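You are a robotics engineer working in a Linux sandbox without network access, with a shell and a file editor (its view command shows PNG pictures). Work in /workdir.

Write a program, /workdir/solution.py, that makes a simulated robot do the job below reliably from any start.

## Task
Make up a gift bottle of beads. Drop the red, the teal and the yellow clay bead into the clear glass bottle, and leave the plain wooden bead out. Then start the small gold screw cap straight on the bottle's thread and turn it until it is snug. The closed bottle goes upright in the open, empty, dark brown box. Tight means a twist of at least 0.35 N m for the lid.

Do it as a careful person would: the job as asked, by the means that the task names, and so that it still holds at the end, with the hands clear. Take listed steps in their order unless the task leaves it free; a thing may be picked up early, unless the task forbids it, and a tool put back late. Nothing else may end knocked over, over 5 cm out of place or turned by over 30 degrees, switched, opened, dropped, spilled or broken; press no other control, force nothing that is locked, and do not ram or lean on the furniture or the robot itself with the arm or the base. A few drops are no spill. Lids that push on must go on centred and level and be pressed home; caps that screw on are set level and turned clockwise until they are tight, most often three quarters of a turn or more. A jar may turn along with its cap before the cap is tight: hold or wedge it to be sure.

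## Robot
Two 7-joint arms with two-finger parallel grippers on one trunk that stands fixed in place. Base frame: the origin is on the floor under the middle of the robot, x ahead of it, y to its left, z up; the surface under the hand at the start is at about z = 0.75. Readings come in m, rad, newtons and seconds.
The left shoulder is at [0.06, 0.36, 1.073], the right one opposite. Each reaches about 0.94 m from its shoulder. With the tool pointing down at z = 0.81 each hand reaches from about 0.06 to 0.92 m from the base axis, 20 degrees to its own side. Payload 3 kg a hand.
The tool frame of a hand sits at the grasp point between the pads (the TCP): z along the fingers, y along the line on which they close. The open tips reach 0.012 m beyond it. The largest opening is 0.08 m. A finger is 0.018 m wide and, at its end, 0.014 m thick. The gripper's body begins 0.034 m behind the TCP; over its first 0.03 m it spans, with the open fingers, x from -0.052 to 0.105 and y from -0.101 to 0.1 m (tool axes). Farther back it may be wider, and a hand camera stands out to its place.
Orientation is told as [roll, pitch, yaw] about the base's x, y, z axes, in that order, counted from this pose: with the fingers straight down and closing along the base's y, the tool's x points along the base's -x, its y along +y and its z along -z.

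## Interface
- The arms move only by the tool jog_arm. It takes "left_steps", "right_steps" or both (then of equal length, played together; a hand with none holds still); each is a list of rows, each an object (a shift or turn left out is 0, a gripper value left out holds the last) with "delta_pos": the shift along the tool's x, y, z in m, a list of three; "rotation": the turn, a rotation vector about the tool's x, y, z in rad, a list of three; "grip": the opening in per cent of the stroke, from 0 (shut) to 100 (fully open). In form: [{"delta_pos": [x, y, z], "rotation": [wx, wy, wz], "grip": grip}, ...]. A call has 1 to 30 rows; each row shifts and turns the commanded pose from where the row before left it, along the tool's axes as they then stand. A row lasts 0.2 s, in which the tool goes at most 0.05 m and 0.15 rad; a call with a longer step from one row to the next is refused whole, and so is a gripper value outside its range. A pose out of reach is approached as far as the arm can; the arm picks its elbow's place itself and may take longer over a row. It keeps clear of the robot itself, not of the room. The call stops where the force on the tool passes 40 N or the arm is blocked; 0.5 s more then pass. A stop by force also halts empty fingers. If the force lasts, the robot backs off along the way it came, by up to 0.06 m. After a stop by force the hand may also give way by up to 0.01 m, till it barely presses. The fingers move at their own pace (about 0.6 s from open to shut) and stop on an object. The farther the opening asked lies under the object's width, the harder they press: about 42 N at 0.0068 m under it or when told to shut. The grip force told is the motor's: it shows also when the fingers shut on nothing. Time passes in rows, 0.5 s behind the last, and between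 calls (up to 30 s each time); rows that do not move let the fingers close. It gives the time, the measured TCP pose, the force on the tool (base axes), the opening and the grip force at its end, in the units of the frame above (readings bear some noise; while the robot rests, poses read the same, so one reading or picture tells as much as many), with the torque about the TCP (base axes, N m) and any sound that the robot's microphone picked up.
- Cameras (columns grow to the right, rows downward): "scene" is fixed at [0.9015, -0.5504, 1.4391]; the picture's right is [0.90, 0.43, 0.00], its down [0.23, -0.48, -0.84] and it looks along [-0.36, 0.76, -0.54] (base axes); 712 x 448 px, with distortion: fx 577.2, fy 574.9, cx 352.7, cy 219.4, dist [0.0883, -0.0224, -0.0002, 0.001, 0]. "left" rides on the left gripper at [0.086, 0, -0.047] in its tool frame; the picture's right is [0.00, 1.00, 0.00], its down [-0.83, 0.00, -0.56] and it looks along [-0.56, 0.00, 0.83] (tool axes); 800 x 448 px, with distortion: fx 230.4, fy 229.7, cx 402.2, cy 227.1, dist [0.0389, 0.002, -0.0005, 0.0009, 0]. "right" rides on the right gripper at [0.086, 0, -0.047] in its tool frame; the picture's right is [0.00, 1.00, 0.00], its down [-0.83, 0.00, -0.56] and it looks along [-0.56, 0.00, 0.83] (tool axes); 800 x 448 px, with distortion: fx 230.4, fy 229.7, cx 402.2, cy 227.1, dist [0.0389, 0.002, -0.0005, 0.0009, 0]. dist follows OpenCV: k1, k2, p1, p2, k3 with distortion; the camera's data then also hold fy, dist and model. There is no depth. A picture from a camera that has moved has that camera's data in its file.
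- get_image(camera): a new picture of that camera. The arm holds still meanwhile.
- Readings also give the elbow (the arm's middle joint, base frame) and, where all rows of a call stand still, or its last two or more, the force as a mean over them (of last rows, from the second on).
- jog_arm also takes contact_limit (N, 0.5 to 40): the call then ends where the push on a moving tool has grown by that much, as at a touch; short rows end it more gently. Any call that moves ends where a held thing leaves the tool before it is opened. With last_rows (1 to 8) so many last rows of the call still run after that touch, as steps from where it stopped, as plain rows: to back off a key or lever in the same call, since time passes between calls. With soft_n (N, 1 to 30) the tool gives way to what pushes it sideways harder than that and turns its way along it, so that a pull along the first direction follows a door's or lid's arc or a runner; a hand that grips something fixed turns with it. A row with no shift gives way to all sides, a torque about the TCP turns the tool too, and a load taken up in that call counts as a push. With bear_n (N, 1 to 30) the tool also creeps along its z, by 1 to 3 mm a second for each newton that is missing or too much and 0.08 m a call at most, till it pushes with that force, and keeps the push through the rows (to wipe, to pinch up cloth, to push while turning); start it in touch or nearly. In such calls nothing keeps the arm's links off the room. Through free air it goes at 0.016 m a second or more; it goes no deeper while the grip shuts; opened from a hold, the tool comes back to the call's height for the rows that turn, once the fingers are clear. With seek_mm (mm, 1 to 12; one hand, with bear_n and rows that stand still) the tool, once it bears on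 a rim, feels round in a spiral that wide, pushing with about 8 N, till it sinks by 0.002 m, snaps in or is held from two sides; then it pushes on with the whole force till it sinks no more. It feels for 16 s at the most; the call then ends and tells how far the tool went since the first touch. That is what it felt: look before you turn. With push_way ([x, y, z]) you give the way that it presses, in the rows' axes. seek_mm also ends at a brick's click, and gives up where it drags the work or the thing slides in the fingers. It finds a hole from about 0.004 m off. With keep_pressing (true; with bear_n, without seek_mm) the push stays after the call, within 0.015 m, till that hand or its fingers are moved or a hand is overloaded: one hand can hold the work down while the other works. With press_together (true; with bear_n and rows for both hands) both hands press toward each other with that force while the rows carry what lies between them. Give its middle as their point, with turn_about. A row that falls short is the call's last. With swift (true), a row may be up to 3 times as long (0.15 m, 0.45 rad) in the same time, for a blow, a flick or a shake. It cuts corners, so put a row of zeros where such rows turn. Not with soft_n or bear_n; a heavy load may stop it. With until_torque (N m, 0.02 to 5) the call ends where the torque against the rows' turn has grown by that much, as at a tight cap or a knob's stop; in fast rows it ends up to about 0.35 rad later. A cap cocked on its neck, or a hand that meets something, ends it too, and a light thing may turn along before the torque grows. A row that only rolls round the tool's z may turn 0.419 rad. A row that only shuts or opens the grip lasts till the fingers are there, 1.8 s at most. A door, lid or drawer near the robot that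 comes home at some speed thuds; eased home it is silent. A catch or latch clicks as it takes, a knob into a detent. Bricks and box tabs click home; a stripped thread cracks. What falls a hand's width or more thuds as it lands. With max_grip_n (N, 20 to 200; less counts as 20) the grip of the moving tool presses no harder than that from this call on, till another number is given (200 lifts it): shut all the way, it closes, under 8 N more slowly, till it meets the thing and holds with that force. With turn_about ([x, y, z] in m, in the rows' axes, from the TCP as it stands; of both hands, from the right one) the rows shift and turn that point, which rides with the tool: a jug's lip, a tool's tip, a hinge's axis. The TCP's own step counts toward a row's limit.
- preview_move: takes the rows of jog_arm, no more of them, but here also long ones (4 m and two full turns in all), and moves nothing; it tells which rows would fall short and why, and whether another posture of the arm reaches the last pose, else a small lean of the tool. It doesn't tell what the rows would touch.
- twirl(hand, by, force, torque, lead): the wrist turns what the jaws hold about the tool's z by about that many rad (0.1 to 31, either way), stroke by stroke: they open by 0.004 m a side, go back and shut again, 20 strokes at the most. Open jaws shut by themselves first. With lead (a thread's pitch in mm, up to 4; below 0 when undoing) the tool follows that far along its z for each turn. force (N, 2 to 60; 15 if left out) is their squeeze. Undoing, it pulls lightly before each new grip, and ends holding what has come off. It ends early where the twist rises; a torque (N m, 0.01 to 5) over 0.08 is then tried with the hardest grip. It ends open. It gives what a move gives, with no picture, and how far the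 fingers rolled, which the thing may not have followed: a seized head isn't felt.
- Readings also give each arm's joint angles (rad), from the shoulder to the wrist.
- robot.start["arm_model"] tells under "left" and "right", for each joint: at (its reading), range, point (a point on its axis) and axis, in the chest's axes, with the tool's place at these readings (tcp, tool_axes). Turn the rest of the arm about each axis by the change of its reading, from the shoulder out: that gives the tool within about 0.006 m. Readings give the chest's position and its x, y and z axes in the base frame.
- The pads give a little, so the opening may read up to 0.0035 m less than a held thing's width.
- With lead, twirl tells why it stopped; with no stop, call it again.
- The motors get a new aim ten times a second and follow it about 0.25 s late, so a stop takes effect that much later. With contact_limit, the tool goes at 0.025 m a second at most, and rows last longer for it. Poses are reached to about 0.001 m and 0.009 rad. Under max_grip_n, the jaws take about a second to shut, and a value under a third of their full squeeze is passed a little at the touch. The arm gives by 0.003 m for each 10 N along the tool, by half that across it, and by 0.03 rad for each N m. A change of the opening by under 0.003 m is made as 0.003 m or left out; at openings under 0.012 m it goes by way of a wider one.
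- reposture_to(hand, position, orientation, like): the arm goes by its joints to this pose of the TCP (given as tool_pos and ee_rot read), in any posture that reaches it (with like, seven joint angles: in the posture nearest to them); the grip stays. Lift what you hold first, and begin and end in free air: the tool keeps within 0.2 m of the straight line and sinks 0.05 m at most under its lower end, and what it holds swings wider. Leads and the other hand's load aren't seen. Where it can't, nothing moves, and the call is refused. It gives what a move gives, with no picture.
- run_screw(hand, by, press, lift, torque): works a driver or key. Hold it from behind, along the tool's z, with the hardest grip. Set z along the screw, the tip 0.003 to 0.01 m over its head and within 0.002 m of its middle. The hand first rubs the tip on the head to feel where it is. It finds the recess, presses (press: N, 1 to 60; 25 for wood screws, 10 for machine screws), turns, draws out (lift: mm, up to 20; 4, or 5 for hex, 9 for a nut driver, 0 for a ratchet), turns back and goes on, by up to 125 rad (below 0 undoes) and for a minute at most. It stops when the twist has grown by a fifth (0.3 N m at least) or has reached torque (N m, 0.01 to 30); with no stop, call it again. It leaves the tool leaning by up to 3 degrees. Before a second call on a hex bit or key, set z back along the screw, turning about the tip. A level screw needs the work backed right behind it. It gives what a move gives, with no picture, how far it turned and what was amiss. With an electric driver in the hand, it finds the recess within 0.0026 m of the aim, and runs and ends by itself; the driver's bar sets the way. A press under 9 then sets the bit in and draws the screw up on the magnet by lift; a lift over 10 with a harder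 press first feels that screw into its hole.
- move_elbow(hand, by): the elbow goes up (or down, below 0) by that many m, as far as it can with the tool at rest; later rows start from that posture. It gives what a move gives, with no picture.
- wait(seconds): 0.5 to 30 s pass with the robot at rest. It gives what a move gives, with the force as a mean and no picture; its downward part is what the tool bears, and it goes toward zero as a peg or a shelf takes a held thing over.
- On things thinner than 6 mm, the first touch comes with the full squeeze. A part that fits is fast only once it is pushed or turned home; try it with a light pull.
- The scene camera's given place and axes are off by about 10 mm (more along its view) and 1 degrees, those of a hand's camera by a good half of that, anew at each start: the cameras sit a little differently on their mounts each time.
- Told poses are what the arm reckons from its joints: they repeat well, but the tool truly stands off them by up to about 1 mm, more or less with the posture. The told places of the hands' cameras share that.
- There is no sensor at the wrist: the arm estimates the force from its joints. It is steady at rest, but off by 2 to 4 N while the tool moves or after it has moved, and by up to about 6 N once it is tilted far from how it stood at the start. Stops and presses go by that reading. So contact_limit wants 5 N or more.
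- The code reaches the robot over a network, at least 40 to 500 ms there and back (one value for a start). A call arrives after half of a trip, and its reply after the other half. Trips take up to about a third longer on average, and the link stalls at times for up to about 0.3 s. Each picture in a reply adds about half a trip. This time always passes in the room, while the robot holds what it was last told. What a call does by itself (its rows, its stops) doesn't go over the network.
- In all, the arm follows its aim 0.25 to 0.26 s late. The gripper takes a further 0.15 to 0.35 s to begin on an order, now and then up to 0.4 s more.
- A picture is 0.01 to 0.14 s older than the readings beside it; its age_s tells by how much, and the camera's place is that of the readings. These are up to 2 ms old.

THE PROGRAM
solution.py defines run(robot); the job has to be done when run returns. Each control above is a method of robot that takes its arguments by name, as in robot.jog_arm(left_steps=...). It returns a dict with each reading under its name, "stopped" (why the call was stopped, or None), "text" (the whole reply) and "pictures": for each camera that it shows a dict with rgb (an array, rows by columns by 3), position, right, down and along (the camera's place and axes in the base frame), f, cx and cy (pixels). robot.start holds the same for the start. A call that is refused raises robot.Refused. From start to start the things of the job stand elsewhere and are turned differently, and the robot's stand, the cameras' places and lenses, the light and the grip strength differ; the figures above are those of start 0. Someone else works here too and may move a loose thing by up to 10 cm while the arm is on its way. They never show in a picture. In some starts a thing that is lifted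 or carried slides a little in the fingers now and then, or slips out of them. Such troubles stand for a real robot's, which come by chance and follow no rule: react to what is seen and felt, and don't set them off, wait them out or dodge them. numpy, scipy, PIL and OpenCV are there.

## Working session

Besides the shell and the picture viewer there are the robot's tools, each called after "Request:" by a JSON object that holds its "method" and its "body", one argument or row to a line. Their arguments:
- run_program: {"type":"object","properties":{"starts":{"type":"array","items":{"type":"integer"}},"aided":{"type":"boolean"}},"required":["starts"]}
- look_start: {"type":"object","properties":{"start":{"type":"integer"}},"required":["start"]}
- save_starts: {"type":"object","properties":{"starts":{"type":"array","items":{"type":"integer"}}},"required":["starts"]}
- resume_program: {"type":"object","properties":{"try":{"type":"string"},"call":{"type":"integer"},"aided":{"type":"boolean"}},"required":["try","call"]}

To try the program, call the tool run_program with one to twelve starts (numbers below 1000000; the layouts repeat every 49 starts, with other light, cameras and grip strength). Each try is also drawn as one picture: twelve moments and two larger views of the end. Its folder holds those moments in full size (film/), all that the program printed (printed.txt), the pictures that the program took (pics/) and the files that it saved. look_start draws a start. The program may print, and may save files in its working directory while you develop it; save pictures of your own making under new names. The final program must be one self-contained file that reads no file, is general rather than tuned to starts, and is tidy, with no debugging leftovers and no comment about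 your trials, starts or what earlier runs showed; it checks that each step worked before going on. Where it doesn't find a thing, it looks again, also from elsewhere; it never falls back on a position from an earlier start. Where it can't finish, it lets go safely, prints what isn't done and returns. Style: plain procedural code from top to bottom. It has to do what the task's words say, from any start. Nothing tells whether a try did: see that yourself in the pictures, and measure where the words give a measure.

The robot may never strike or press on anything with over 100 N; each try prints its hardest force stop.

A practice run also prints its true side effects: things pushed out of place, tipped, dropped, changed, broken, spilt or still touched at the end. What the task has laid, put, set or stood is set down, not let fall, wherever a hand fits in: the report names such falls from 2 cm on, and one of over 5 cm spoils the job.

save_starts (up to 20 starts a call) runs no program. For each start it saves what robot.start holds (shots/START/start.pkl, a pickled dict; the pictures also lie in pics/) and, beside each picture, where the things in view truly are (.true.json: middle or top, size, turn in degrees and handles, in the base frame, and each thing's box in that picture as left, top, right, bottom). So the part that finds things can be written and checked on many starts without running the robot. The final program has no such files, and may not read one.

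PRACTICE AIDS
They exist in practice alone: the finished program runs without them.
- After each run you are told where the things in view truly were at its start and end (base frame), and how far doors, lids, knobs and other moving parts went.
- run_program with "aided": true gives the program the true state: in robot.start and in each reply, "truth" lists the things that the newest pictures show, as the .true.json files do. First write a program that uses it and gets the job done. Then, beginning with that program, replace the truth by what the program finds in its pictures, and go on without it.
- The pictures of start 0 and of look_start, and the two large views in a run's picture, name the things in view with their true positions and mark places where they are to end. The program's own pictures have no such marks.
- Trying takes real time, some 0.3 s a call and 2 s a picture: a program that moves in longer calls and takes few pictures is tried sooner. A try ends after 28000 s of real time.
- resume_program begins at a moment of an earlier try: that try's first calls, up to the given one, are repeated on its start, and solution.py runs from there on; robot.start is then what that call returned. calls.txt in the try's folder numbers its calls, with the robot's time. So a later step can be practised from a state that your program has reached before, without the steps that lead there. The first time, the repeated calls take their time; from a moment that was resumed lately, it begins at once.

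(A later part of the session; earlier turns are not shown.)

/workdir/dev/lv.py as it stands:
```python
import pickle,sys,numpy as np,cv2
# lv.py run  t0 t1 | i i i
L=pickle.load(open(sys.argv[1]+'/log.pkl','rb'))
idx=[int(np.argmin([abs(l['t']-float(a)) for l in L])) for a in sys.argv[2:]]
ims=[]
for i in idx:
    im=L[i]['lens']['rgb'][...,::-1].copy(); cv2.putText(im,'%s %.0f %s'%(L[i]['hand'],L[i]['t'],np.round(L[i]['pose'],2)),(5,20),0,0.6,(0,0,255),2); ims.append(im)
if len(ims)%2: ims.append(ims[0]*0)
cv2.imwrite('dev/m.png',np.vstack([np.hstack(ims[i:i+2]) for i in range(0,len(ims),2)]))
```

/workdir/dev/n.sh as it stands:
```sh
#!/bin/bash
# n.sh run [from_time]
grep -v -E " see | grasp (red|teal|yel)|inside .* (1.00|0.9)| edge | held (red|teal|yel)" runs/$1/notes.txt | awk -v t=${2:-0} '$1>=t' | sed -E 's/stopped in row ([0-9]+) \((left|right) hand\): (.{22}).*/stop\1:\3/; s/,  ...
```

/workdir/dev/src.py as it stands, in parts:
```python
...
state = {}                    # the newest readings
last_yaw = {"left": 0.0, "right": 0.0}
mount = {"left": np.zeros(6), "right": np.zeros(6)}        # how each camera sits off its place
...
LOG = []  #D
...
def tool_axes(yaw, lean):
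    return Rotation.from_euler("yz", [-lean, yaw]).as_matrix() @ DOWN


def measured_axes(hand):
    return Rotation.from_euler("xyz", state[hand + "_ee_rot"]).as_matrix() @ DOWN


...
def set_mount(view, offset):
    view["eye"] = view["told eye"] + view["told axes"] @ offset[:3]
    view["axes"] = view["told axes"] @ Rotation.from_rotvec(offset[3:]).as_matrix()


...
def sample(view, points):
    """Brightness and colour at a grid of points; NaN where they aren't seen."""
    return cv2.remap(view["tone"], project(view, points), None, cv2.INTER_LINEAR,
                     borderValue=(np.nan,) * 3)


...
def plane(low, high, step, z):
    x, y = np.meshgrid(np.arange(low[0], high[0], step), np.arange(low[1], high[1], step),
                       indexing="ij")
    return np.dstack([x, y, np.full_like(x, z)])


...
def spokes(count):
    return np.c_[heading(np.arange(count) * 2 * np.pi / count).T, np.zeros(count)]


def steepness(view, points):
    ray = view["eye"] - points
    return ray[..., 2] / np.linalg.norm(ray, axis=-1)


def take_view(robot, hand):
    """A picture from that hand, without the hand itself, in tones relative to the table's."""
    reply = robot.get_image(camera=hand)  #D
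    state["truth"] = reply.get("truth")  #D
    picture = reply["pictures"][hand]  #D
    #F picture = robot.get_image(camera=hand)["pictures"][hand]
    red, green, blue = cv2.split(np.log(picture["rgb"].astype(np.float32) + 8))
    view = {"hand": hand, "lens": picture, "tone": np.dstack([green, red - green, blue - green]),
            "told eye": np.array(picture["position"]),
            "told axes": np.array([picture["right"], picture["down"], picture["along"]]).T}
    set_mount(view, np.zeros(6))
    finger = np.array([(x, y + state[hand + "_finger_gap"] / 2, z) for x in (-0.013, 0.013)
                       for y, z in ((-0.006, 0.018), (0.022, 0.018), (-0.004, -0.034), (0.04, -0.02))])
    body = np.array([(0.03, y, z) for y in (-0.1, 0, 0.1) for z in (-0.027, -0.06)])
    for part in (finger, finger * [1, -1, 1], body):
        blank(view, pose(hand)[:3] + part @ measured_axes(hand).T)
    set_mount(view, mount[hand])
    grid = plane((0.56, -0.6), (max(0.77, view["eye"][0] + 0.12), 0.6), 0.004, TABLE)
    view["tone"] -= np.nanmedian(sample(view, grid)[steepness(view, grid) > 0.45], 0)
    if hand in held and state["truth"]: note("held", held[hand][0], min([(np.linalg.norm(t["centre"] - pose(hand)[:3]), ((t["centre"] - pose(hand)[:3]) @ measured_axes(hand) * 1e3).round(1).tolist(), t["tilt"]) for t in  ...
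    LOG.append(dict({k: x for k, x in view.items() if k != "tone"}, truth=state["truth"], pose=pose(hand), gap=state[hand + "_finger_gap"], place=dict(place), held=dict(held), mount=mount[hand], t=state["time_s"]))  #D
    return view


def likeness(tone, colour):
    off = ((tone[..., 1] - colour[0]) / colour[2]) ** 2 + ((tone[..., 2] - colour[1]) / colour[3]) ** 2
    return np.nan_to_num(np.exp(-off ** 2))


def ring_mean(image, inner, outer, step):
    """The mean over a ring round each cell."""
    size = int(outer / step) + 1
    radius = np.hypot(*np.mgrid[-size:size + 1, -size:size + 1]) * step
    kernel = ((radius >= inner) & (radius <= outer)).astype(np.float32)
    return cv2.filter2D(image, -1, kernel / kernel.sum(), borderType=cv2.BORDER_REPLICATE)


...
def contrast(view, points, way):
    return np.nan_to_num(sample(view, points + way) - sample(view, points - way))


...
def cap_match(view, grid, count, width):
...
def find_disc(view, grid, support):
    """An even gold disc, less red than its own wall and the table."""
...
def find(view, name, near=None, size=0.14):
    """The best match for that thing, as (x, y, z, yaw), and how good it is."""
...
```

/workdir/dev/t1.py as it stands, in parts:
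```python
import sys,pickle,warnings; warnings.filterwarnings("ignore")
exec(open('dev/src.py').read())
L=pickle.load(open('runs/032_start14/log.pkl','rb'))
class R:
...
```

View /workdir/dev/m.png

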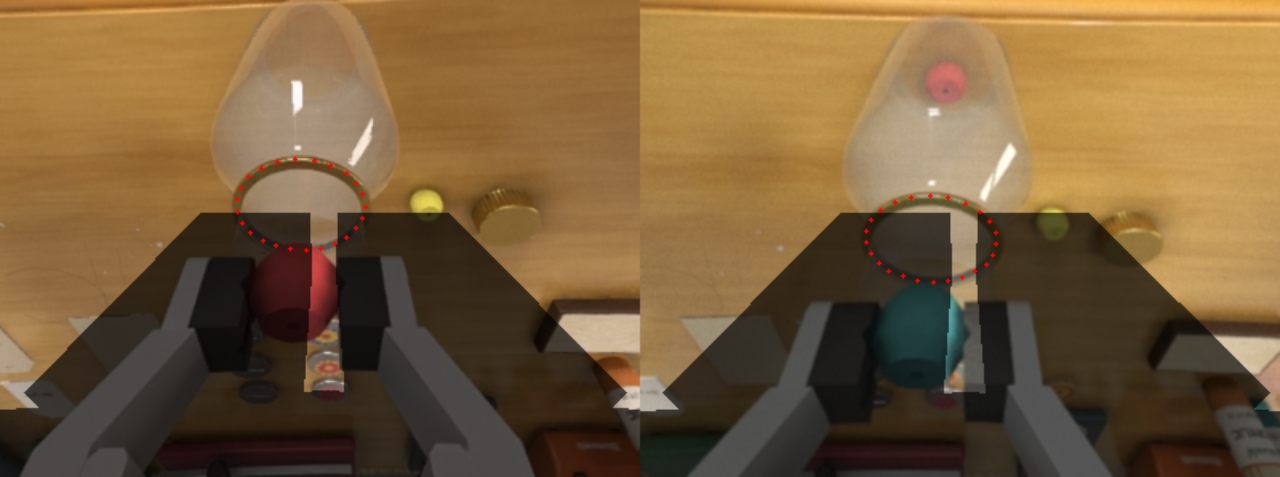

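```bash
cd /workdir && cp dev/src.py /tmp/old_src.py && python - <<'E'
s=open('dev/src.py').read()
s=s.replace('''    set_mount(view, np.zeros(6))
    finger''','''    set_mount(view, mount[hand])
    finger''').replace('''measured_axes(hand).T)
    set_mount(view, mount[hand])
''','''measured_axes(hand).T)
''')
open('dev/src.py','w').write(s)
E
cat > dev/re.py <<'E'
import sys,pickle,warnings,glob,types; warnings.filterwarnings("ignore")
import numpy as np,cv2
def load(path):
    S=types.ModuleType('S'); exec(open(path).read(),S.__dict__); S.note=lambda *a:None
    class R:
        def __init__(s,l): s.l=l
        def get_image(s,camera): return {"pictures":{camera:s.l['lens']}}
    def re(l):
        h=l['hand']; S.mount[h]=l['mount']; S.last_yaw[h]=l['pose'][3]
        ax=S.tool_axes(*l['pose'][3:])
        S.state.update({h+'_tool_pos':l['pose'][:3],h+'_ee_rot':S.Rotation.from_matrix(ax@S.DOWN).as_euler('xyz'),h+'_finger_gap':l['gap'],'time_s':0,'call':0})
        v=S.take_view(R(l),h); S.LOG.clear(); return v
    S.re=re
    return S
E
mv dev/re.py dev/rv.py
cat > dev/t2.py <<'E'
import sys; sys.path.insert(0,'dev')
from rv import *
A=load('/tmp/old_src.py'); B=load('dev/src.py')
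ims=[]
for run in sorted(glob.glob('runs/03[02]_*')):
    L=pickle.load(open(run+'/log.pkl','rb'))
    out={}
    for l in L:
        h=l['hand']
        if h in l['held'] and 'bottle' in l['place'] and np.linalg.norm(l['pose'][:2]-l['place']['bottle'][:2])<0.02:
            key=(h[0],l['held'][h][0][-3:],'lo' if l['pose'][2]<0.91 else 'hi')
            if key in out: continue
            sc=[S.find(S.re(l),'bottle',l['place']['bottle'],0.016)[1] for S in (A,B)]
            out[key]=sc
            if key[2]=='lo' and len(ims)<24:
                v=B.re(l); im=l['lens']['rgb'][...,::-1].copy(); im[np.isnan(v['tone'][...,0])]//=2; ims.append(im[200:,275:525])
    print(run[5:],' '.join('%s:%.2f>%.2f'%(''.join(k),*v) for k,v in sorted(out.items())))
cv2.imwrite('dev/m.png',np.vstack([np.hstack(ims[i:i+6]) for i in range(0,24,6)]))
E
python dev/t2.py
```

```text
030_start10 lcaphi:0.49>0.49 readhi:0.52>0.52 readlo:0.45>0.52
030_start11 lcaphi:0.51>0.51 leadhi:0.47>0.47 leadlo:0.37>0.53 readhi:0.49>0.49 readlo:0.51>0.50
030_start12 lcaphi:0.47>0.47 readhi:0.49>0.49 readlo:0.45>0.50
030_start4 lcaphi:0.51>0.51 leadhi:0.47>0.47 leadlo:0.53>0.48 readhi:0.48>0.48 readlo:0.52>0.48
030_start6 lcaphi:0.50>0.50 readhi:0.49>0.49 readlo:0.50>0.48
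030_start7 lcaphi:0.48>0.48 leadhi:0.46>0.46 leadlo:0.49>0.50 readhi:0.45>0.45 readlo:0.50>0.52
030_start8 lcaphi:0.52>0.52 leadhi:0.50>0.50 leadlo:0.45>0.51 readhi:0.51>0.51 readlo:0.51>0.48
030_start9 lcaphi:0.48>0.48 leadhi:0.49>0.49 leadlo:0.49>0.47 readhi:0.49>0.49 readlo:0.40>0.51
032_start13 lcaphi:0.46>0.46 leadhi:0.45>0.45 leadlo:0.38>0.43 readhi:0.48>0.48 readlo:0.43>0.43
032_start14 leadhi:0.49>0.49 leadlo:0.46>0.46 readhi:0.48>0.48 readlo:0.18>0.51
032_start15 lcaphi:0.51>0.51 leadhi:0.49>0.49 leadlo:0.51>0.49 readhi:0.50>0.50 readlo:0.55>0.52
032_start16 lcaphi:0.49>0.49 leadhi:0.49>0.49 leadlo:0.41>0.54 readhi:0.47>0.47 readlo:0.50>0.52
032_start17 lcaphi:0.56>0.56 readhi:0.50>0.50 readlo:0.34>0.50
032_start18 lcaphi:0.49>0.49 leadhi:0.47>0.47 leadlo:0.47>0.50 readhi:0.44>0.44 readlo:0.46>0.50
032_start19 lcaphi:0.50>0.50 readhi:0.48>0.48 readlo:0.44>0.49
032_start20 lcaphi:0.54>0.54 leadhi:0.49>0.49 leadlo:0.46>0.46 readhi:0.46>0.46 readlo:0.34>0.44
032_start21 lcaphi:0.48>0.48 leadhi:0.47>0.47 leadlo:0.49>0.51 readhi:0.51>0.51 readlo:0.44>0.50
```

View /workdir/dev/m.png

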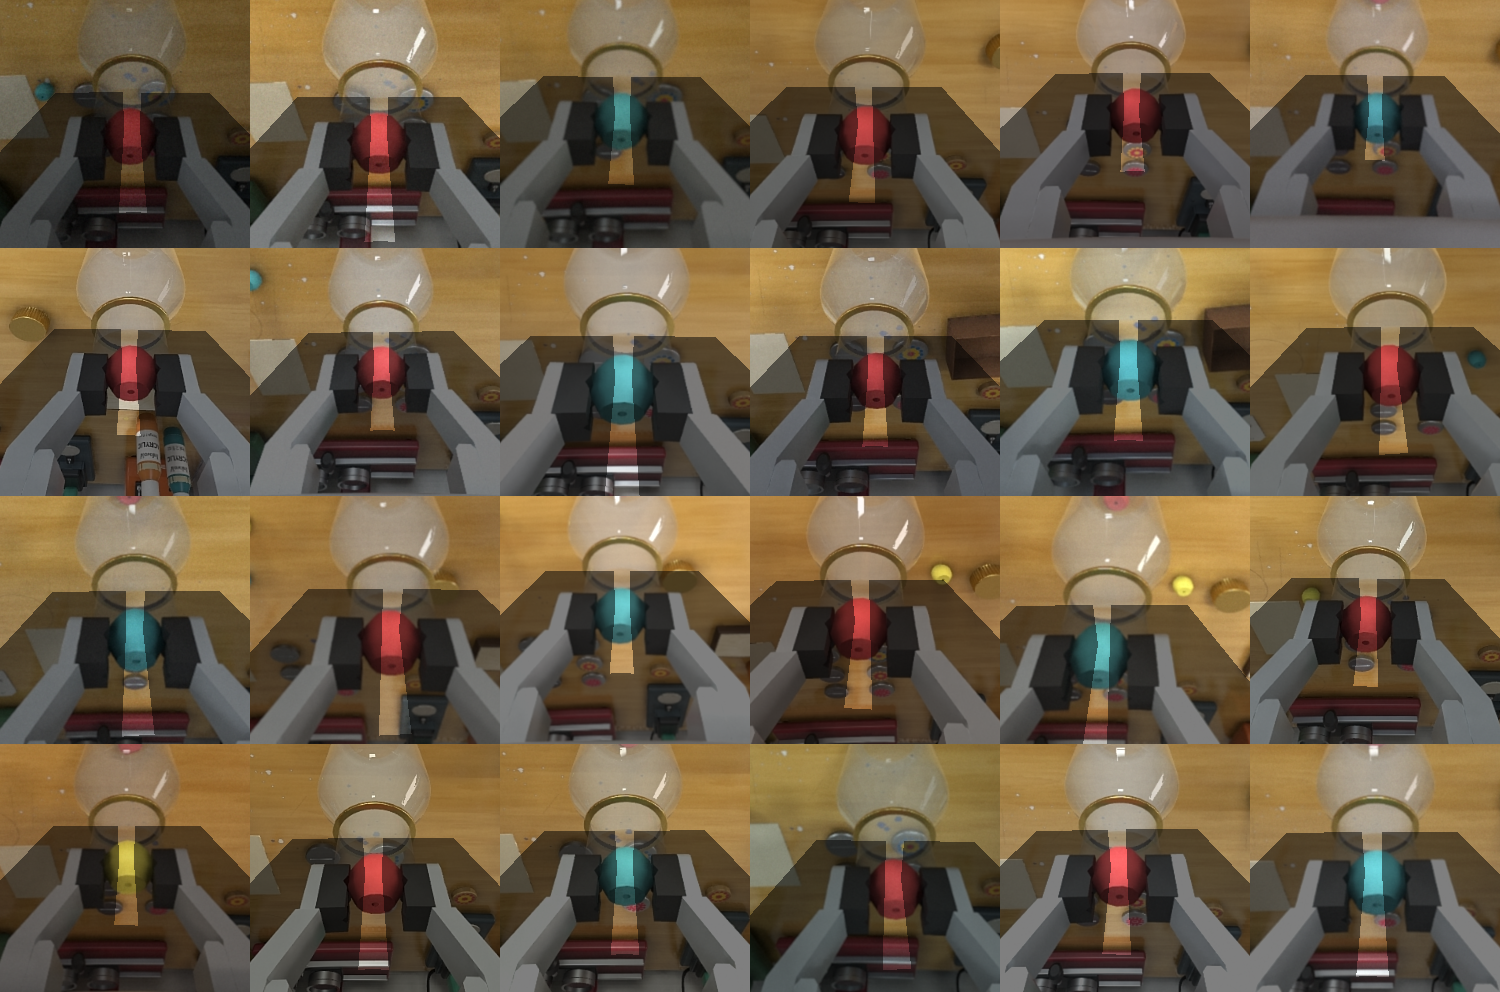

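```bash
cd /workdir && cat > dev/rp.py <<'E'
import pickle,sys,numpy as np
R=pickle.load(open('runs/%s/replies.pkl'%sys.argv[1],'rb')); h=sys.argv[2]
for i in range(int(sys.argv[3]),int(sys.argv[4])+1):
    r=R[i][1]
    if h+'_tool_pos' not in r: print(i,R[i][0]); continue
    tr=[(np.round(t['centre'],4).tolist(),t['tilt']) for t in r.get('truth') or [] if t['name']==(sys.argv[5] if len(sys.argv)>5 else 'gift bottle')]
    print(i,R[i][0][:3],r['time_s'],r[h+'_tool_pos'],r[h+'_ee_rot'],'F',r[h+'_ft_force'],'T',r[h+'_ft_torque'],r[h+'_finger_gap'],r[h+'_grasp_force'],(r['stopped'] or '')[:70],tr,[l for l in r['text'].split('\n') if 'sound' in l or 'heard' in l])
E
python dev/rp.py 032_start14 left 42 57
```

```text
42 get_image
43 jog 73.9 [0.5922, 0.0122, 0.9304] [-0.007, 0.003, -0.574] F [1.7, -0.9, 0.8] T [0.07, 0.26, 0.01] 0.0659 0.1  [([0.592, 0.011, 0.814], 0)] []
44 jog 74.9 [0.592, 0.0114, 0.9295] [0.007, -0.005, -0.581] F [1.2, 1.2, 0.3] T [-0.19, 0.16, 0.07] 0.0659 0.1  [([0.592, 0.011, 0.814], 0)] []
45 jog 78.0 [0.5911, 0.0119, 0.8722] [-0.002, 0.002, -0.581] F [1.7, -0.6, 1.4] T [0.03, 0.33, -0.09] 0.0659 0.0  [([0.592, 0.011, 0.814], 0)] []
46 jog 79.8 [0.5912, 0.012, 0.8724] [0.0, 0.002, -0.581] F [1.7, -0.9, 1.4] T [0.08, 0.35, -0.1] 0.0335 26.2  [([0.592, 0.011, 0.814], 0)] []
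47 jog 81.0 [0.5915, 0.0118, 0.8802] [-0.002, 0.002, -0.581] F [0.8, 0.3, -2.0] T [-0.05, 0.14, 0.09] 0.0335 26.1  [([0.593, 0.011, 0.822], 0)] []
48 jog 83.9 [0.6112, -0.1449, 0.8814] [0.003, 0.002, -0.581] F [1.6, 1.3, 2.1] T [-0.08, 0.5, 0.09] 0.0338 26.4  [([0.604, -0.133, 0.817], 10)] []
49 jog 84.9 [0.6114, -0.145, 0.8814] [0.003, 0.002, -0.581] F [1.7, 1.4, 3.5] T [0.0, 0.47, 0.09] 0.0338 25.9  [([0.604, -0.133, 0.817], 10)] []
50 jog 85.9 [0.6119, -0.1449, 0.8814] [0.002, 0.0, -0.581] F [1.9, 2.4, 7.0] T [0.13, 0.39, 0.03] 0.0338 26.0  [([0.604, -0.133, 0.817], 10)] []
51 jog 87.2 [0.6118, -0.1453, 0.8815] [-0.004, -0.001, -0.583] F [2.2, 0.8, 2.3] T [0.05, 0.2, 0.06] 0.0335 25.7 stopped in row 3 (left hand): the force on the tool changed by as much [([0.603, -0.135, 0.817], 9)] []
52 jog 88.8 [0.6113, -0.1445, 0.8815] [-0.004, -0.001, -0.583] F [1.9, 0.2, 0.9] T [-0.08, 0.29, 0.11] 0.0533 0.0  [([0.597, -0.126, 0.814], 0)] []
53 jog 90.2 [0.6108, -0.1445, 0.9297] [-0.005, -0.002, -0.581] F [1.4, -0.6, -1.0] T [0.05, 0.29, -0.03] 0.0533 0.0  [([0.597, -0.126, 0.814], 0)] []
54 jog 91.8 [0.6108, -0.1447, 0.9299] [-0.005, -0.002, -0.573] F [1.3, -0.1, -0.2] T [0.02, 0.27, -0.01] 0.0662 0.0  [([0.597, -0.126, 0.814], 0)] []
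55 jog 92.7 [0.6122, -0.1439, 0.9302] [-0.005, -0.002, -0.583] F [0.9, 1.2, 0.6] T [-0.18, 0.13, 0.15] 0.0662 0.1  [([0.597, -0.126, 0.814], 0)] []
56 jog 93.7 [0.6116, -0.1452, 0.9302] [0.009, 0.002, -0.581] F [1.8, 0.1, -0.1] T [-0.02, 0.42, -0.07] 0.0662 0.1  [([0.597, -0.126, 0.814], 0)] []
57 get_image
```

```bash
cd /workdir && cat > dev/slides.py <<'E'
import pickle,sys,glob,numpy as np
from scipy.spatial.transform import Rotation
D=np.diag([-1.,1,-1])
for run in sys.argv[1:]:
    try: R=pickle.load(open(run+'/replies.pkl','rb'))
    except Exception: continue
    for h in ('left','right'):
        prev=None
        for i,(k,r) in enumerate(R):
            if h+'_tool_pos' not in r or k!='jog_arm': continue
            if r[h+'_grasp_force']<10 or r[h+'_finger_gap']<0.01 or r[h+'_finger_gap']>0.05: prev=None; continue
            ax=Rotation.from_euler('xyz',r[h+'_ee_rot']).as_matrix()@D
            names=['clay bead'] if r[h+'_finger_gap']<0.025 else ['lid'] if r[h+'_finger_gap']>0.037 else ['gift bottle']
            ts=[t for t in r.get('truth') or [] if t['name'] in names]
            if not ts: continue
            t=min(ts,key=lambda t:np.linalg.norm(t['centre']-np.array(r[h+'_tool_pos'])))
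            o=(t['centre']-np.array(r[h+'_tool_pos']))@ax*1e3
            if np.linalg.norm(o)>80: continue
            if prev is not None and np.linalg.norm(o-prev)>2.8: print(run[5:],i,r['time_s'],h,t['name'],prev.round(1),o.round(1),t['tilt'],'z',r[h+'_tool_pos'][2])
            prev=o
E
python dev/slides.py runs/02[5-9]* runs/03*; dev/n.sh 032_start16 330
```

```text
030_start7 46 76.8 right gift bottle [ 2.4 -0.8 58.9] [-6.6 -5.9 65.8] 6 z 0.8818
030_start9 51 82.5 left gift bottle [ 0.2  0.  57.2] [ 0.4 -0.1 61.8] 0 z 0.8798
032_start14 48 83.9 left gift bottle [-1.8  0.3 58.2] [12.4  5.8 64.4] 10 z 0.8814
 346 #210 grasp closed bottle left [0.6494 -0.098 0.874 0.9977 0.0] gap 0.0394 F 30.6
 350 #212 STOP left stop7:the held thing left th
 350 #212 LOST closed bottle [0.6256 0.0189 0.9144 0.997 -0.007]
 371 #228 grasp closed bottle left [0.6381 -0.0246 0.874 0.9971 0.0] gap 0.0388 F 31.3
 377 #232 held closed bottle ([0.9 -0.5 59.3] 1)
 377 #232 box under [-1.0 -0.5] 0.3455
 380 #233 box down 0 [0.0003 -0.0 0.001 -0.0001 0.003] stop7:the force on the tool 
 382 #237 box under [-3.0 1.5] 0.3754
```

```bash
cd /workdir && grep -h LOST runs/*/notes.txt | cut -c1-100 | wc -l; grep LOST runs/*/notes.txt | cut -c1-110; python dev/rp.py 030_start9 left 142 144 lid | cut -c1-260;  python dev/rp.py 030_start9 left 299 302 lid | cut -c1-260; python dev/rp.py 030_start9 left 454 457 lid | cut -c1-260; python dev/rp.py 032_start16 left 210 212 | cut -c1-260
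```

```text
7
runs/019_start5/notes.txt:  214 LOST cap [0.5932, 0.1031, 0.931, 0.021, 0.005]
runs/025_start5/notes.txt: 302 #197 LOST closed bottle [0.5838, 0.3339, 0.9136, 1.033, 0.006]
runs/029_start5/notes.txt: 326 #73 LOST cap [0.5748, 0.0435, 0.9526, -0.028, -0.408]
runs/030_start9/notes.txt: 226 #144 LOST cap [0.5708, 0.0379, 0.93, -0.0, 0.0]
runs/030_start9/notes.txt: 464 #302 LOST cap [0.6681, -0.026, 0.9296, 1.009, -0.0]
runs/030_start9/notes.txt: 715 #461 LOST cap [0.6672, -0.0247, 0.9304, -0.567, -0.007]
runs/032_start16/notes.txt: 350 #212 LOST closed bottle [0.6256, 0.0189, 0.9144, 0.997, -0.007]
142 jog 222.0 [0.6705, 0.0486, 0.7662] [0.001, -0.002, 1.094] F [-0.2, 1.2, 1.0] T [-0.2, -0.15, -0.07] 0.039 27.9  [([0.67, 0.049, 0.758], 0)] []
143 jog 223.8 [0.6707, 0.0488, 0.9299] [0.001, -0.002, 1.094] F [0.3, 0.2, -0.4] T [-0.06, 0.04, -0.05] 0.039 28.2  [([0.671, 0.049, 0.922], 0)] []
144 jog 226.2 [0.5708, 0.0379, 0.93] [0.0, 0.0, 0.0] F [-0.2, 0.1, -0.3] T [-0.03, -0.13, 0.03] 0.0 22.0 stopped in row 8 (left hand): the held thing left the tool; the comman [([0.587, 0.095, 0.759], 180)] ['heard: thud']
299 jog 460.7 [0.6684, -0.0252, 0.7652] [0.002, -0.002, 1.002] F [0.6, 1.3, 0.3] T [-0.18, -0.03, -0.08] 0.0385 27.5  [([0.668, -0.026, 0.758], 0)] []
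300 jog 462.4 [0.6677, -0.0252, 0.9302] [0.002, -0.002, 1.002] F [1.5, 0.3, -0.6] T [-0.02, 0.07, 0.0] 0.0385 27.9  [([0.667, -0.026, 0.923], 0)] []
301 jog 463.3 [0.668, -0.0251, 0.9301] [0.002, -0.002, 1.002] F [1.6, 0.1, -0.2] T [-0.02, 0.08, 0.01] 0.0385 27.4  [([0.667, -0.026, 0.923], 0)] []
302 jog 464.3 [0.6681, -0.026, 0.9296] [-0.002, 0.0, 1.009] F [1.4, 0.8, 0.2] T [-0.13, 0.1, -0.02] 0.0 21.8 stopped in row 1 (left hand): the held thing left the tool; the comman [([0.644, -0.096, 0.782], 133)] ['heard: thud']
454 jog 698.7 [0.6487, 0.0153, 1.02] [-1.57, 0.004, -0.003] F [1.2, -0.1, 1.6] T [-0.08, 0.23, -0.19] 0.0385 28.3  [([0.648, 0.008, 1.019], 90)] []
455 jog 700.1 [0.6487, 0.0153, 1.0198] [-1.57, 0.004, -0.003] F [0.2, -1.4, 1.6] T [0.01, 0.2, -0.16] 0.0385 27.6  [([0.648, 0.008, 1.019], 90)] []
456 jog 703.1 [0.6488, 0.0153, 1.0197] [-1.57, 0.004, -0.003] F [1.8, -1.2, 2.4] T [0.05, 0.17, -0.34] 0.0385 27.8  [([0.648, 0.008, 1.019], 90)] []
457 jog 705.2 [0.6483, 0.015, 1.0194] [1.363, 1.566, 2.932] F [0.8, -0.4, 2.4] T [0.02, 0.08, -0.23] 0.0187 0.0 stopped in row 6 (left hand): the held thing left the tool; the comman [([0.648, 0.128, 0.764], 16)] ['heard: thud']
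210 jog 346.5 [0.649, -0.0982, 0.8734] [0.0, 0.003, 0.997] F [1.6, -1.3, 1.5] T [0.05, 0.04, 0.02] 0.0394 30.6  [([0.65, -0.099, 0.814], 1)] []
211 jog 348.2 [0.6495, -0.0978, 0.9139] [0.002, 0.003, 0.999] F [0.3, -1.4, -2.4] T [0.14, 0.0, -0.12] 0.0394 30.7  [([0.65, -0.099, 0.855], 1)] []
212 jog 350.1 [0.6256, 0.0189, 0.9144] [-0.007, 0.007, 0.997] F [0.3, -1.0, -0.2] T [0.21, -0.08, 0.06] 0.0 24.4 stopped in row 7 (left hand): the held thing left the tool; the comman [([0.638, -0.025, 0.814], 1)] []
```

```bash
cd /workdir && dev/n.sh 032_start13 300; grep -h "see closed" runs/03[02]*/notes.txt | sed -E 's/.* s ([0-9.]+) .*/\1/' | sort -n | tr '\n' ' '; python dev/lv.py runs/032_start13 325 328
```

```text
 300 #168 tighten [0.47 0.49 0.54 0.49 0.41 0.39 0.37 0.44 0.49 0.55 0.57 0.65] shed 0.58 0.8809
 325 #183 MISS closed bottle 0.38
 335 #189 grasp closed bottle left [0.5453 -0.0589 0.874 -1.6737 0.0] gap 0.0393 F 31.5
 343 #193 held closed bottle ([0.4 0.7 60.5] 1)
 343 #193 box under [-1.0 2.0] 0.3591
 346 #194 box down 0 [0.0006 0.001 0.0021 -0.0033 -0.0] stop8:the force on the tool 
 349 #198 box under [1.5 2.0] 0.3681
0.42 0.50 0.50 0.52 0.55 0.59 0.60 0.61 0.65 0.66 0.66 0.67 0.74 0.74 0.74 0.75 0.75 0.76 0.77 0.77 0.77 0.77 0.78 0.79 0.81 0.83 0.83 0.84 0.85 0.86 0.87 0.89 0.89 0.90 0.90 0.92 
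```

View /workdir/dev/m.png

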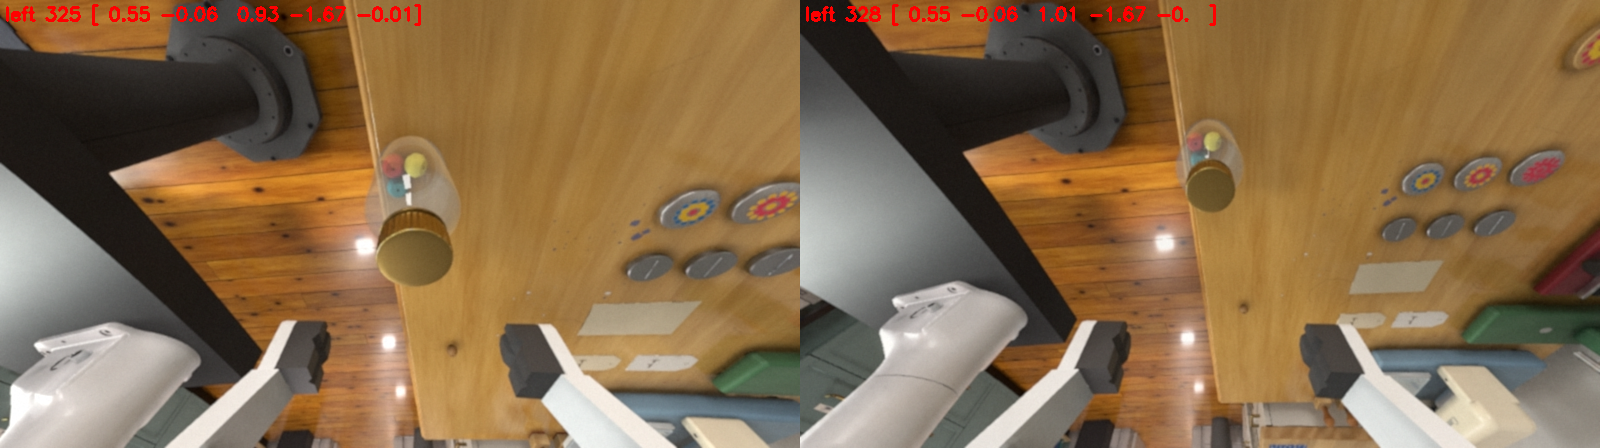

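```bash
cd /workdir && cat > dev/t3.py <<'E'
import sys; sys.path.insert(0,'dev')
from rv import *
S=load('dev/src.py')
rows=[]
for run in sorted(glob.glob('runs/0[123]*')):
    try: L=pickle.load(open(run+'/log.pkl','rb'))
    except Exception: continue
    for l in L:
        if 'truth' not in l or not l['truth'] or l['held'] or 'told eye' not in l: continue
        lid=[t for t in l['truth'] if t['name']=='lid']
        if not lid or lid[0]['tilt']>5: continue
        c=lid[0]['centre']; closed=c[2]>0.86
        if np.linalg.norm(c[:2]-l['pose'][:2])>0.02 or l['pose'][4]<-1: continue
        v=S.re(l)
        z=S.TABLE+(0.13 if closed else 0.0138)
        grid=S.plane(c[:2]-0.016,c[:2]+0.016,0.002,z)
        tone=S.sample(v,grid); gold=S.ring_mean(S.likeness(tone,S.GOLD),0,0.015,0.002); tone=np.nan_to_num(tone)
        un=np.exp(-(S.ring_mean(tone**2,0,0.015,0.002)-S.ring_mean(tone,0,0.015,0.002)**2).sum(2)/0.12**2)
        cm=S.cap_match(v,grid,20,0.003)
        gl=S.ring_mean(S.likeness(S.sample(v,grid-[0,0,0.07]),S.GLASS),0,0.03,0.002)
        sup=np.minimum(gl/0.4,1) if closed else np.ones_like(gl)
        m=sup*gold*un*cm; i=np.unravel_index(m.argmax(),m.shape)
        rows.append((closed,m[i],run[5:],l['t'],l['pose'][2],gl[i],gold[i],un[i],cm[i],*S.ring_mean(tone,0,0.012,0.002)[i]))
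for closed in (True,False):
    R=sorted(r for r in rows if r[0]==closed); print(len(R))
    for r in R[:9]: print('%.2f %s t%.0f z%.2f glass %.2f gold %.2f even %.2f edge %.2f tone %.2f %.2f %.2f'%r[1:])
E
python dev/t3.py
```

```text
Traceback (most recent call last):
  File "/workdir/dev/t3.py", line 9, in <module>
    if 'truth' not in l or not l['truth'] or l['held'] or 'told eye' not in l: continue
                                             ~^^^^^^^^
KeyError: 'held'
```

```bash
cd /workdir && sed -i "s/if 'truth' not in l or not l\['truth'\] or l\['held'\] or 'told eye' not in l: continue/if not all(k in l for k in ('truth','held','told eye','mount','gap')) or not l['truth'] or l['held']: continue/" dev/t3.py && python dev/t3.py
```

```text
Traceback (most recent call last):
  File "/workdir/dev/t3.py", line 16, in <module>
    grid=S.plane(c[:2]-0.016,c[:2]+0.016,0.002,z)
                 ~~~~~^~~~~~
TypeError: unsupported operand type(s) for -: 'list' and 'float'
```

```bash
cd /workdir && sed -i "s/c=lid\[0\]\['centre'\];/c=np.array(lid[0]['centre']);/" dev/t3.py && python dev/t3.py
```

```text
63
0.39 032_start13 t325 z0.93 glass 0.56 gold 1.00 even 0.47 edge 0.84 tone -0.20 -0.06 0.05
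0.42 030_start11 t324 z0.93 glass 0.64 gold 0.99 even 0.85 edge 0.49 tone -0.31 -0.03 -0.05
0.43 030_start11 t324 z0.93 glass 0.65 gold 0.99 even 0.83 edge 0.52 tone -0.32 -0.02 -0.06
0.49 032_start20 t379 z0.93 glass 0.72 gold 0.99 even 0.64 edge 0.76 tone -0.08 -0.09 0.02
0.51 032_start13 t349 z0.93 glass 0.61 gold 1.00 even 0.59 edge 0.86 tone -0.31 -0.06 0.03
0.51 032_start13 t349 z0.93 glass 0.61 gold 1.00 even 0.59 edge 0.86 tone -0.31 -0.06 0.03
0.52 030_start8 t312 z0.93 glass 0.78 gold 0.97 even 0.92 edge 0.58 tone -0.50 -0.01 -0.09
0.52 030_start10 t410 z0.93 glass 0.54 gold 0.94 even 0.84 edge 0.66 tone -0.43 -0.00 -0.11
0.54 030_start8 t312 z0.93 glass 0.76 gold 0.97 even 0.93 edge 0.60 tone -0.51 -0.00 -0.09
26
0.66 030_start11 t195 z0.93 glass 0.03 gold 0.99 even 0.88 edge 0.76 tone -0.39 -0.03 -0.05
0.66 019_start5 t183 z0.93 glass 0.03 gold 1.00 even 0.98 edge 0.68 tone -0.34 -0.04 -0.06
0.67 019_start0 t217 z0.93 glass 0.02 gold 0.98 even 0.91 edge 0.75 tone -0.45 -0.01 -0.07
0.68 030_start7 t226 z0.93 glass 0.04 gold 1.00 even 0.95 edge 0.72 tone -0.37 -0.04 -0.03
0.70 030_start9 t785 z0.93 glass 0.01 gold 0.98 even 0.98 edge 0.72 tone -0.41 -0.02 -0.09
0.70 030_start9 t195 z0.93 glass 0.01 gold 0.97 even 0.97 edge 0.74 tone -0.48 -0.01 -0.09
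0.71 030_start8 t171 z0.93 glass 0.03 gold 1.00 even 0.92 edge 0.77 tone -0.36 -0.04 -0.04
0.73 018_start59 t233 z0.93 glass 0.04 gold 1.00 even 0.97 edge 0.75 tone -0.39 -0.04 -0.04
0.73 032_start19 t190 z0.93 glass 0.01 gold 0.99 even 0.96 edge 0.77 tone -0.40 -0.04 -0.08
```

```bash
cd /workdir && cat > dev/t4.py <<'E'
import sys; sys.path.insert(0,'dev')
from rv import *
S=load('dev/src.py')
rows=[]
for run in sorted(glob.glob('runs/03[02]*')):
    L=pickle.load(open(run+'/log.pkl','rb'))
    for k,l in enumerate(L):
        if not l['truth'] or l['held']: continue
        if k>=10 and 'closed bottle' not in l['place']: continue
        v=S.re(l)
        lid=[np.array(t['centre']) for t in l['truth'] if t['name']=='lid']
        grid=S.plane(*S.ZONE,0.002,S.TABLE+0.13)
        gl=S.ring_mean(S.likeness(S.sample(v,grid-[0,0,0.07]),S.GLASS),0,0.03,0.002)
        sup=np.minimum(gl/0.4,1)
        for c in lid:
            p=v['eye']+(c+[0,0,0.007]-v['eye'])*(0.88-v['eye'][2])/(c[2]+0.007-v['eye'][2])
            sup=sup*(np.linalg.norm(grid-p,axis=2)>0.025)
        f,s=S.find_disc(v,grid,sup.astype(np.float32))
        rows.append((s,run[5:],k,f[:2].round(3).tolist()))
for r in sorted(rows)[::-1][:10]: print('%.2f'%r[0],*r[1:])
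print(len(rows))
E
time python dev/t4.py
```

```text
0.50 032_start17 3 [0.53, 0.206]
0.46 030_start8 1 [0.74, 0.092]
0.46 032_start21 1 [0.789, 0.169]
0.44 030_start6 7 [0.811, -0.159]
0.44 032_start21 2 [0.802, 0.18]
0.43 032_start17 1 [0.545, 0.245]
0.43 032_start13 7 [0.792, -0.164]
0.40 032_start17 8 [0.532, 0.22]
0.40 032_start13 5 [0.515, -0.036]
0.40 030_start11 3 [0.855, 0.017]
242
real	1m7.840s
user	1m11.509s
sys	0m5.242s
```

```bash
cd /workdir && cat > dev/t5.py <<'E'
import sys; sys.path.insert(0,'dev')
from rv import *
from multiprocessing import Pool
S=load('dev/src.py')
def feats(v,grid):
    tone=S.sample(v,grid); gold=S.ring_mean(S.likeness(tone,S.GOLD),0,0.015,0.002); tone=np.nan_to_num(tone)
    var=(S.ring_mean(tone**2,0,0.015,0.002)-S.ring_mean(tone,0,0.015,0.002)**2)
    fine=S.ring_mean((tone-cv2.GaussianBlur(tone,(0,0),1.5))**2,0,0.012,0.002)
    steps=np.stack([S.contrast(v,grid+0.0195*w,0.003*w) for w in S.spokes(20)],2)
    gl=S.ring_mean(S.likeness(S.sample(v,grid-[0,0,0.07]),S.GLASS),0,0.03,0.002)
    mean=S.ring_mean(tone,0,0.012,0.002)
    return gold,var,fine,steps,gl,mean
def job(run):
    out=[]
    L=pickle.load(open(run+'/log.pkl','rb'))
    for k,l in enumerate(L):
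        if not l['truth'] or l['held']: continue
        if k>=10 and 'closed bottle' not in l['place']: continue
        v=S.re(l)
        lid=[np.array(t['centre']) for t in l['truth'] if t['name']=='lid']
        grid=S.plane(*S.ZONE,0.002,S.TABLE+0.13)
        gold,var,fine,steps,gl,mean=feats(v,grid)
        ok=(S.steepness(v,grid)>0.5)&(gold>0.4)&(gl>0.15)
        d=np.full(ok.shape,1.0)
        for c in lid:
            p=v['eye']+(c+[0,0,0.007]-v['eye'])*(0.88-v['eye'][2])/(c[2]+0.007-v['eye'][2])
            d=np.linalg.norm(grid-p,axis=2)
        true=bool(lid) and lid[0][2]>0.86
        ok&=(d>0.025)|((d<0.005)&true)
        base=np.abs(steps).sum(-1).clip(0,0.2).mean(-1)
        ok&=base>0.08
        out.append(dict(run=run[5:],k=k,pos=(d<0.005)[ok],gold=gold[ok],var=var[ok],fine=fine[ok],steps=steps[ok],gl=gl[ok],mean=mean[ok],xy=grid[ok]))
    return out
with Pool(4) as p: D=sum(p.map(job,sorted(glob.glob('runs/03[02]*'))),[])
pickle.dump(D,open('/tmp/cb.pkl','wb')); print(len(D),sum(len(d['pos']) for d in D))
E
nproc; time python dev/t5.py
cat > dev/t6.py <<'E'
import pickle,numpy as np
D=pickle.load(open('/tmp/cb.pkl','rb'))
def ev(name,f):
    P=[];N=[]
    for d in D:
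        if not len(d['pos']): continue
        s=f(d)
        if d['pos'].any(): P.append(s[d['pos']].max())
        if (~d['pos']).any(): N.append(s[~d['pos']].max())
    P=np.sort(P);N=np.sort(N)[::-1]
    print('%-22s'%name,len(P),'true',P[[0,1,2,4,8,len(P)//2]].round(2),'false',N[[0,1,2,4,8,20]].round(2))
sup=lambda d:np.minimum(d['gl']/0.4,1)*d['gold']
red=lambda d,s=0.04:np.tanh(d['steps'][...,1]/s).mean(1)
oth=lambda d,s=0.15:np.tanh(np.hypot(d['steps'][...,0],d['steps'][...,2])/s).mean(1)
anyd=lambda d,w=(0.15,0.04,0.15):np.tanh(np.linalg.norm(d['steps']/w,axis=-1))
even=lambda d,w=(1,1,1):np.exp(-(d['var']*np.square(w)).sum(1)/0.12**2)
ev('now',lambda d:sup(d)*even(d)*(0.6*red(d)+0.4*oth(d)))
ev('even .6',lambda d:sup(d)*even(d,(0.6,1,1))*(0.6*red(d)+0.4*oth(d)))
ev('even .5,2,1',lambda d:sup(d)*even(d,(0.5,2,1))*(0.6*red(d)+0.4*oth(d)))
ev('even .5,2,2',lambda d:sup(d)*even(d,(0.5,2,2))*(0.6*red(d)+0.4*oth(d)))
for w in [(1,1,1),(0.5,1,1),(0.5,2,2)]:
  ev('any %s'%(w,),lambda d:sup(d)*even(d,w)*anyd(d).mean(1))
  ev('any^3 %s'%(w,),lambda d:sup(d)*even(d,w)*anyd(d).mean(1)**3)
  ev('any q20 %s'%(w,),lambda d:sup(d)*even(d,w)*np.quantile(anyd(d),0.15,axis=1))
  ev('any2 q20 %s'%(w,),lambda d:sup(d)*even(d,w)*np.quantile(anyd(d,(0.3,0.08,0.3)),0.15,axis=1))
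E
python dev/t6.py
```

```text
2
242 1023499
now                    53 true [0.4  0.4  0.41 0.5  0.54 0.76] false [0.5  0.46 0.46 0.44 0.4  0.37]
even .6                53 true [0.43 0.44 0.52 0.55 0.62 0.78] false [0.55 0.48 0.48 0.46 0.43 0.39]
even .5,2,1            53 true [0.42 0.43 0.51 0.54 0.62 0.78] false [0.53 0.48 0.47 0.45 0.43 0.39]
even .5,2,2            53 true [0.35 0.37 0.43 0.49 0.58 0.72] false [0.49 0.46 0.45 0.43 0.4  0.36]
any (1, 1, 1)          53 true [0.47 0.59 0.6  0.72 0.83 0.91] false [0.77 0.77 0.75 0.71 0.69 0.66]
any^3 (1, 1, 1)        53 true [0.46 0.56 0.57 0.71 0.79 0.9 ] false [0.61 0.61 0.6  0.56 0.49 0.45]
any q20 (1, 1, 1)      53 true [0.47 0.57 0.58 0.72 0.82 0.91] false [0.67 0.65 0.63 0.6  0.55 0.5 ]
any2 q20 (1, 1, 1)     53 true [0.4  0.43 0.45 0.57 0.64 0.76] false [0.5  0.46 0.42 0.4  0.35 0.3 ]
any (0.5, 1, 1)        53 true [0.8  0.83 0.84 0.86 0.9  0.94] false [0.79 0.79 0.77 0.75 0.74 0.72]
any^3 (0.5, 1, 1)      53 true [0.79 0.79 0.8  0.83 0.86 0.92] false [0.68 0.63 0.62 0.59 0.57 0.51]
any q20 (0.5, 1, 1)    53 true [0.79 0.8  0.82 0.84 0.89 0.94] false [0.7  0.69 0.66 0.63 0.61 0.57]
any2 q20 (0.5, 1, 1)   53 true [0.61 0.62 0.63 0.66 0.69 0.8 ] false [0.55 0.48 0.46 0.43 0.41 0.35]
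any (0.5, 2, 2)        53 true [0.67 0.7  0.71 0.72 0.78 0.87] false [0.71 0.7  0.7  0.68 0.67 0.64]
any^3 (0.5, 2, 2)      53 true [0.64 0.66 0.68 0.7  0.76 0.83] false [0.53 0.49 0.49 0.48 0.46 0.43]
any q20 (0.5, 2, 2)    53 true [0.66 0.67 0.69 0.71 0.77 0.85] false [0.54 0.54 0.53 0.53 0.51 0.46]
any2 q20 (0.5, 2, 2)   53 true [0.5  0.52 0.52 0.55 0.62 0.74] false [0.37 0.36 0.33 0.32 0.3  0.27]
real	0m46.304s
user	1m29.307s
sys	0m2.083s
```

```bash
cd /workdir && cat >> dev/t6.py <<'E'
print()
for w in [(0.5,1,1),(0.5,1.5,1.5),(0.4,1.5,1.5),(0.5,1.5,1)]:
  for e in [(0.2,0.05,0.2),(0.25,0.05,0.15),(0.15,0.06,0.25),(0.2,0.08,0.2)]:
    ev('%s %s'%(w,e),lambda d:sup(d)*even(d,w)*anyd(d,e).mean(1)**3)
E
python dev/t6.py | sed -n '18,$p'
sed -e 's/S.TABLE+0.13)/S.TABLE+0.0138)/; s/&(gl>0.15)//; s/(0.88-v/(0.7638-v/; s/lid\[0\]\[2\]>0.86/lid[0][2]<0.77/; s/cb.pkl/cp.pkl/' -e "s/if k>=10 and 'closed bottle' not in l\['place'\]: continue/if k>=10: continue/" -e 's/ok&=base>0.08/ok\&=(base>0.11)\&(gold>0.6)/' dev/t5.py > dev/t5b.py && python dev/t5b.py && sed -e 's/cb.pkl/cp.pkl/; s/np.minimum(d\[.gl.\]\/0.4,1)\*//' dev/t6.py | sed '/^for w in/,$d' > dev/t6b.py && cat >> dev/t6b.py <<'E'
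ev('even .5,1.5,1.5',lambda d:sup(d)*even(d,(0.5,1.5,1.5))*(0.6*red(d)+0.4*oth(d)))
ev('even .5,1,1',lambda d:sup(d)*even(d,(0.5,1,1))*(0.6*red(d)+0.4*oth(d)))
ev('any3',lambda d:sup(d)*even(d,(0.5,1.5,1.5))*anyd(d,(0.2,0.05,0.2)).mean(1)**3)
E
python dev/t6b.py
```

```text
(0.5, 1, 1) (0.2, 0.05, 0.2) 53 true [0.72 0.72 0.74 0.75 0.76 0.86] false [0.62 0.55 0.54 0.52 0.47 0.44]
(0.5, 1, 1) (0.25, 0.05, 0.15) 53 true [0.69 0.71 0.73 0.74 0.75 0.84] false [0.62 0.56 0.55 0.53 0.48 0.44]
(0.5, 1, 1) (0.15, 0.06, 0.25) 53 true [0.7  0.73 0.76 0.77 0.81 0.9 ] false [0.63 0.56 0.55 0.52 0.49 0.45]
(0.5, 1, 1) (0.2, 0.08, 0.2) 53 true [0.66 0.66 0.68 0.68 0.71 0.84] false [0.59 0.53 0.51 0.48 0.43 0.38]
(0.5, 1.5, 1.5) (0.2, 0.05, 0.2) 53 true [0.68 0.68 0.68 0.71 0.74 0.84] false [0.52 0.5  0.48 0.47 0.43 0.39]
(0.5, 1.5, 1.5) (0.25, 0.05, 0.15) 53 true [0.65 0.67 0.67 0.7  0.73 0.81] false [0.52 0.5  0.48 0.47 0.43 0.39]
(0.5, 1.5, 1.5) (0.15, 0.06, 0.25) 53 true [0.63 0.68 0.71 0.73 0.77 0.87] false [0.52 0.5  0.5  0.48 0.44 0.39]
(0.5, 1.5, 1.5) (0.2, 0.08, 0.2) 53 true [0.62 0.64 0.65 0.65 0.68 0.82] false [0.5  0.47 0.45 0.41 0.37 0.34]
(0.4, 1.5, 1.5) (0.2, 0.05, 0.2) 53 true [0.69 0.69 0.71 0.71 0.74 0.85] false [0.53 0.5  0.49 0.48 0.44 0.39]
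(0.4, 1.5, 1.5) (0.25, 0.05, 0.15) 53 true [0.67 0.68 0.7  0.71 0.73 0.82] false [0.53 0.5  0.49 0.48 0.44 0.4 ]
(0.4, 1.5, 1.5) (0.15, 0.06, 0.25) 53 true [0.64 0.69 0.71 0.75 0.78 0.87] false [0.53 0.51 0.5  0.48 0.45 0.4 ]
(0.4, 1.5, 1.5) (0.2, 0.08, 0.2) 53 true [0.63 0.65 0.65 0.66 0.68 0.82] false [0.5  0.47 0.45 0.42 0.39 0.34]
(0.5, 1.5, 1) (0.2, 0.05, 0.2) 53 true [0.72 0.72 0.73 0.75 0.76 0.86] false [0.61 0.55 0.53 0.5  0.47 0.43]
(0.5, 1.5, 1) (0.25, 0.05, 0.15) 53 true [0.68 0.7  0.72 0.74 0.74 0.84] false [0.6  0.55 0.55 0.52 0.46 0.43]
(0.5, 1.5, 1) (0.15, 0.06, 0.25) 53 true [0.68 0.72 0.76 0.76 0.8  0.89] false [0.61 0.55 0.54 0.52 0.47 0.44]
(0.5, 1.5, 1) (0.2, 0.08, 0.2) 53 true [0.66 0.66 0.67 0.68 0.71 0.83] false [0.58 0.52 0.5  0.47 0.42 0.37]
170 415480
now                    128 true [0.   0.01 0.01 0.06 0.08 0.7 ] false [0.86 0.83 0.82 0.81 0.8  0.67]
even .6                128 true [0.01 0.01 0.03 0.1  0.13 0.71] false [0.86 0.83 0.83 0.82 0.8  0.67]
even .5,2,1            128 true [0.   0.   0.02 0.08 0.11 0.7 ] false [0.86 0.83 0.82 0.81 0.8  0.67]
even .5,2,2            128 true [0.   0.   0.   0.01 0.04 0.64] false [0.83 0.82 0.81 0.78 0.76 0.61]
even .5,1.5,1.5        128 true [0.   0.   0.01 0.05 0.08 0.68] false [0.85 0.82 0.81 0.8  0.79 0.66]
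even .5,1,1            128 true [0.01 0.01 0.03 0.1  0.14 0.71] false [0.86 0.83 0.83 0.82 0.81 0.67]
any3                   128 true [0.   0.   0.02 0.04 0.06 0.53] false [0.81 0.79 0.78 0.77 0.73 0.55]
```

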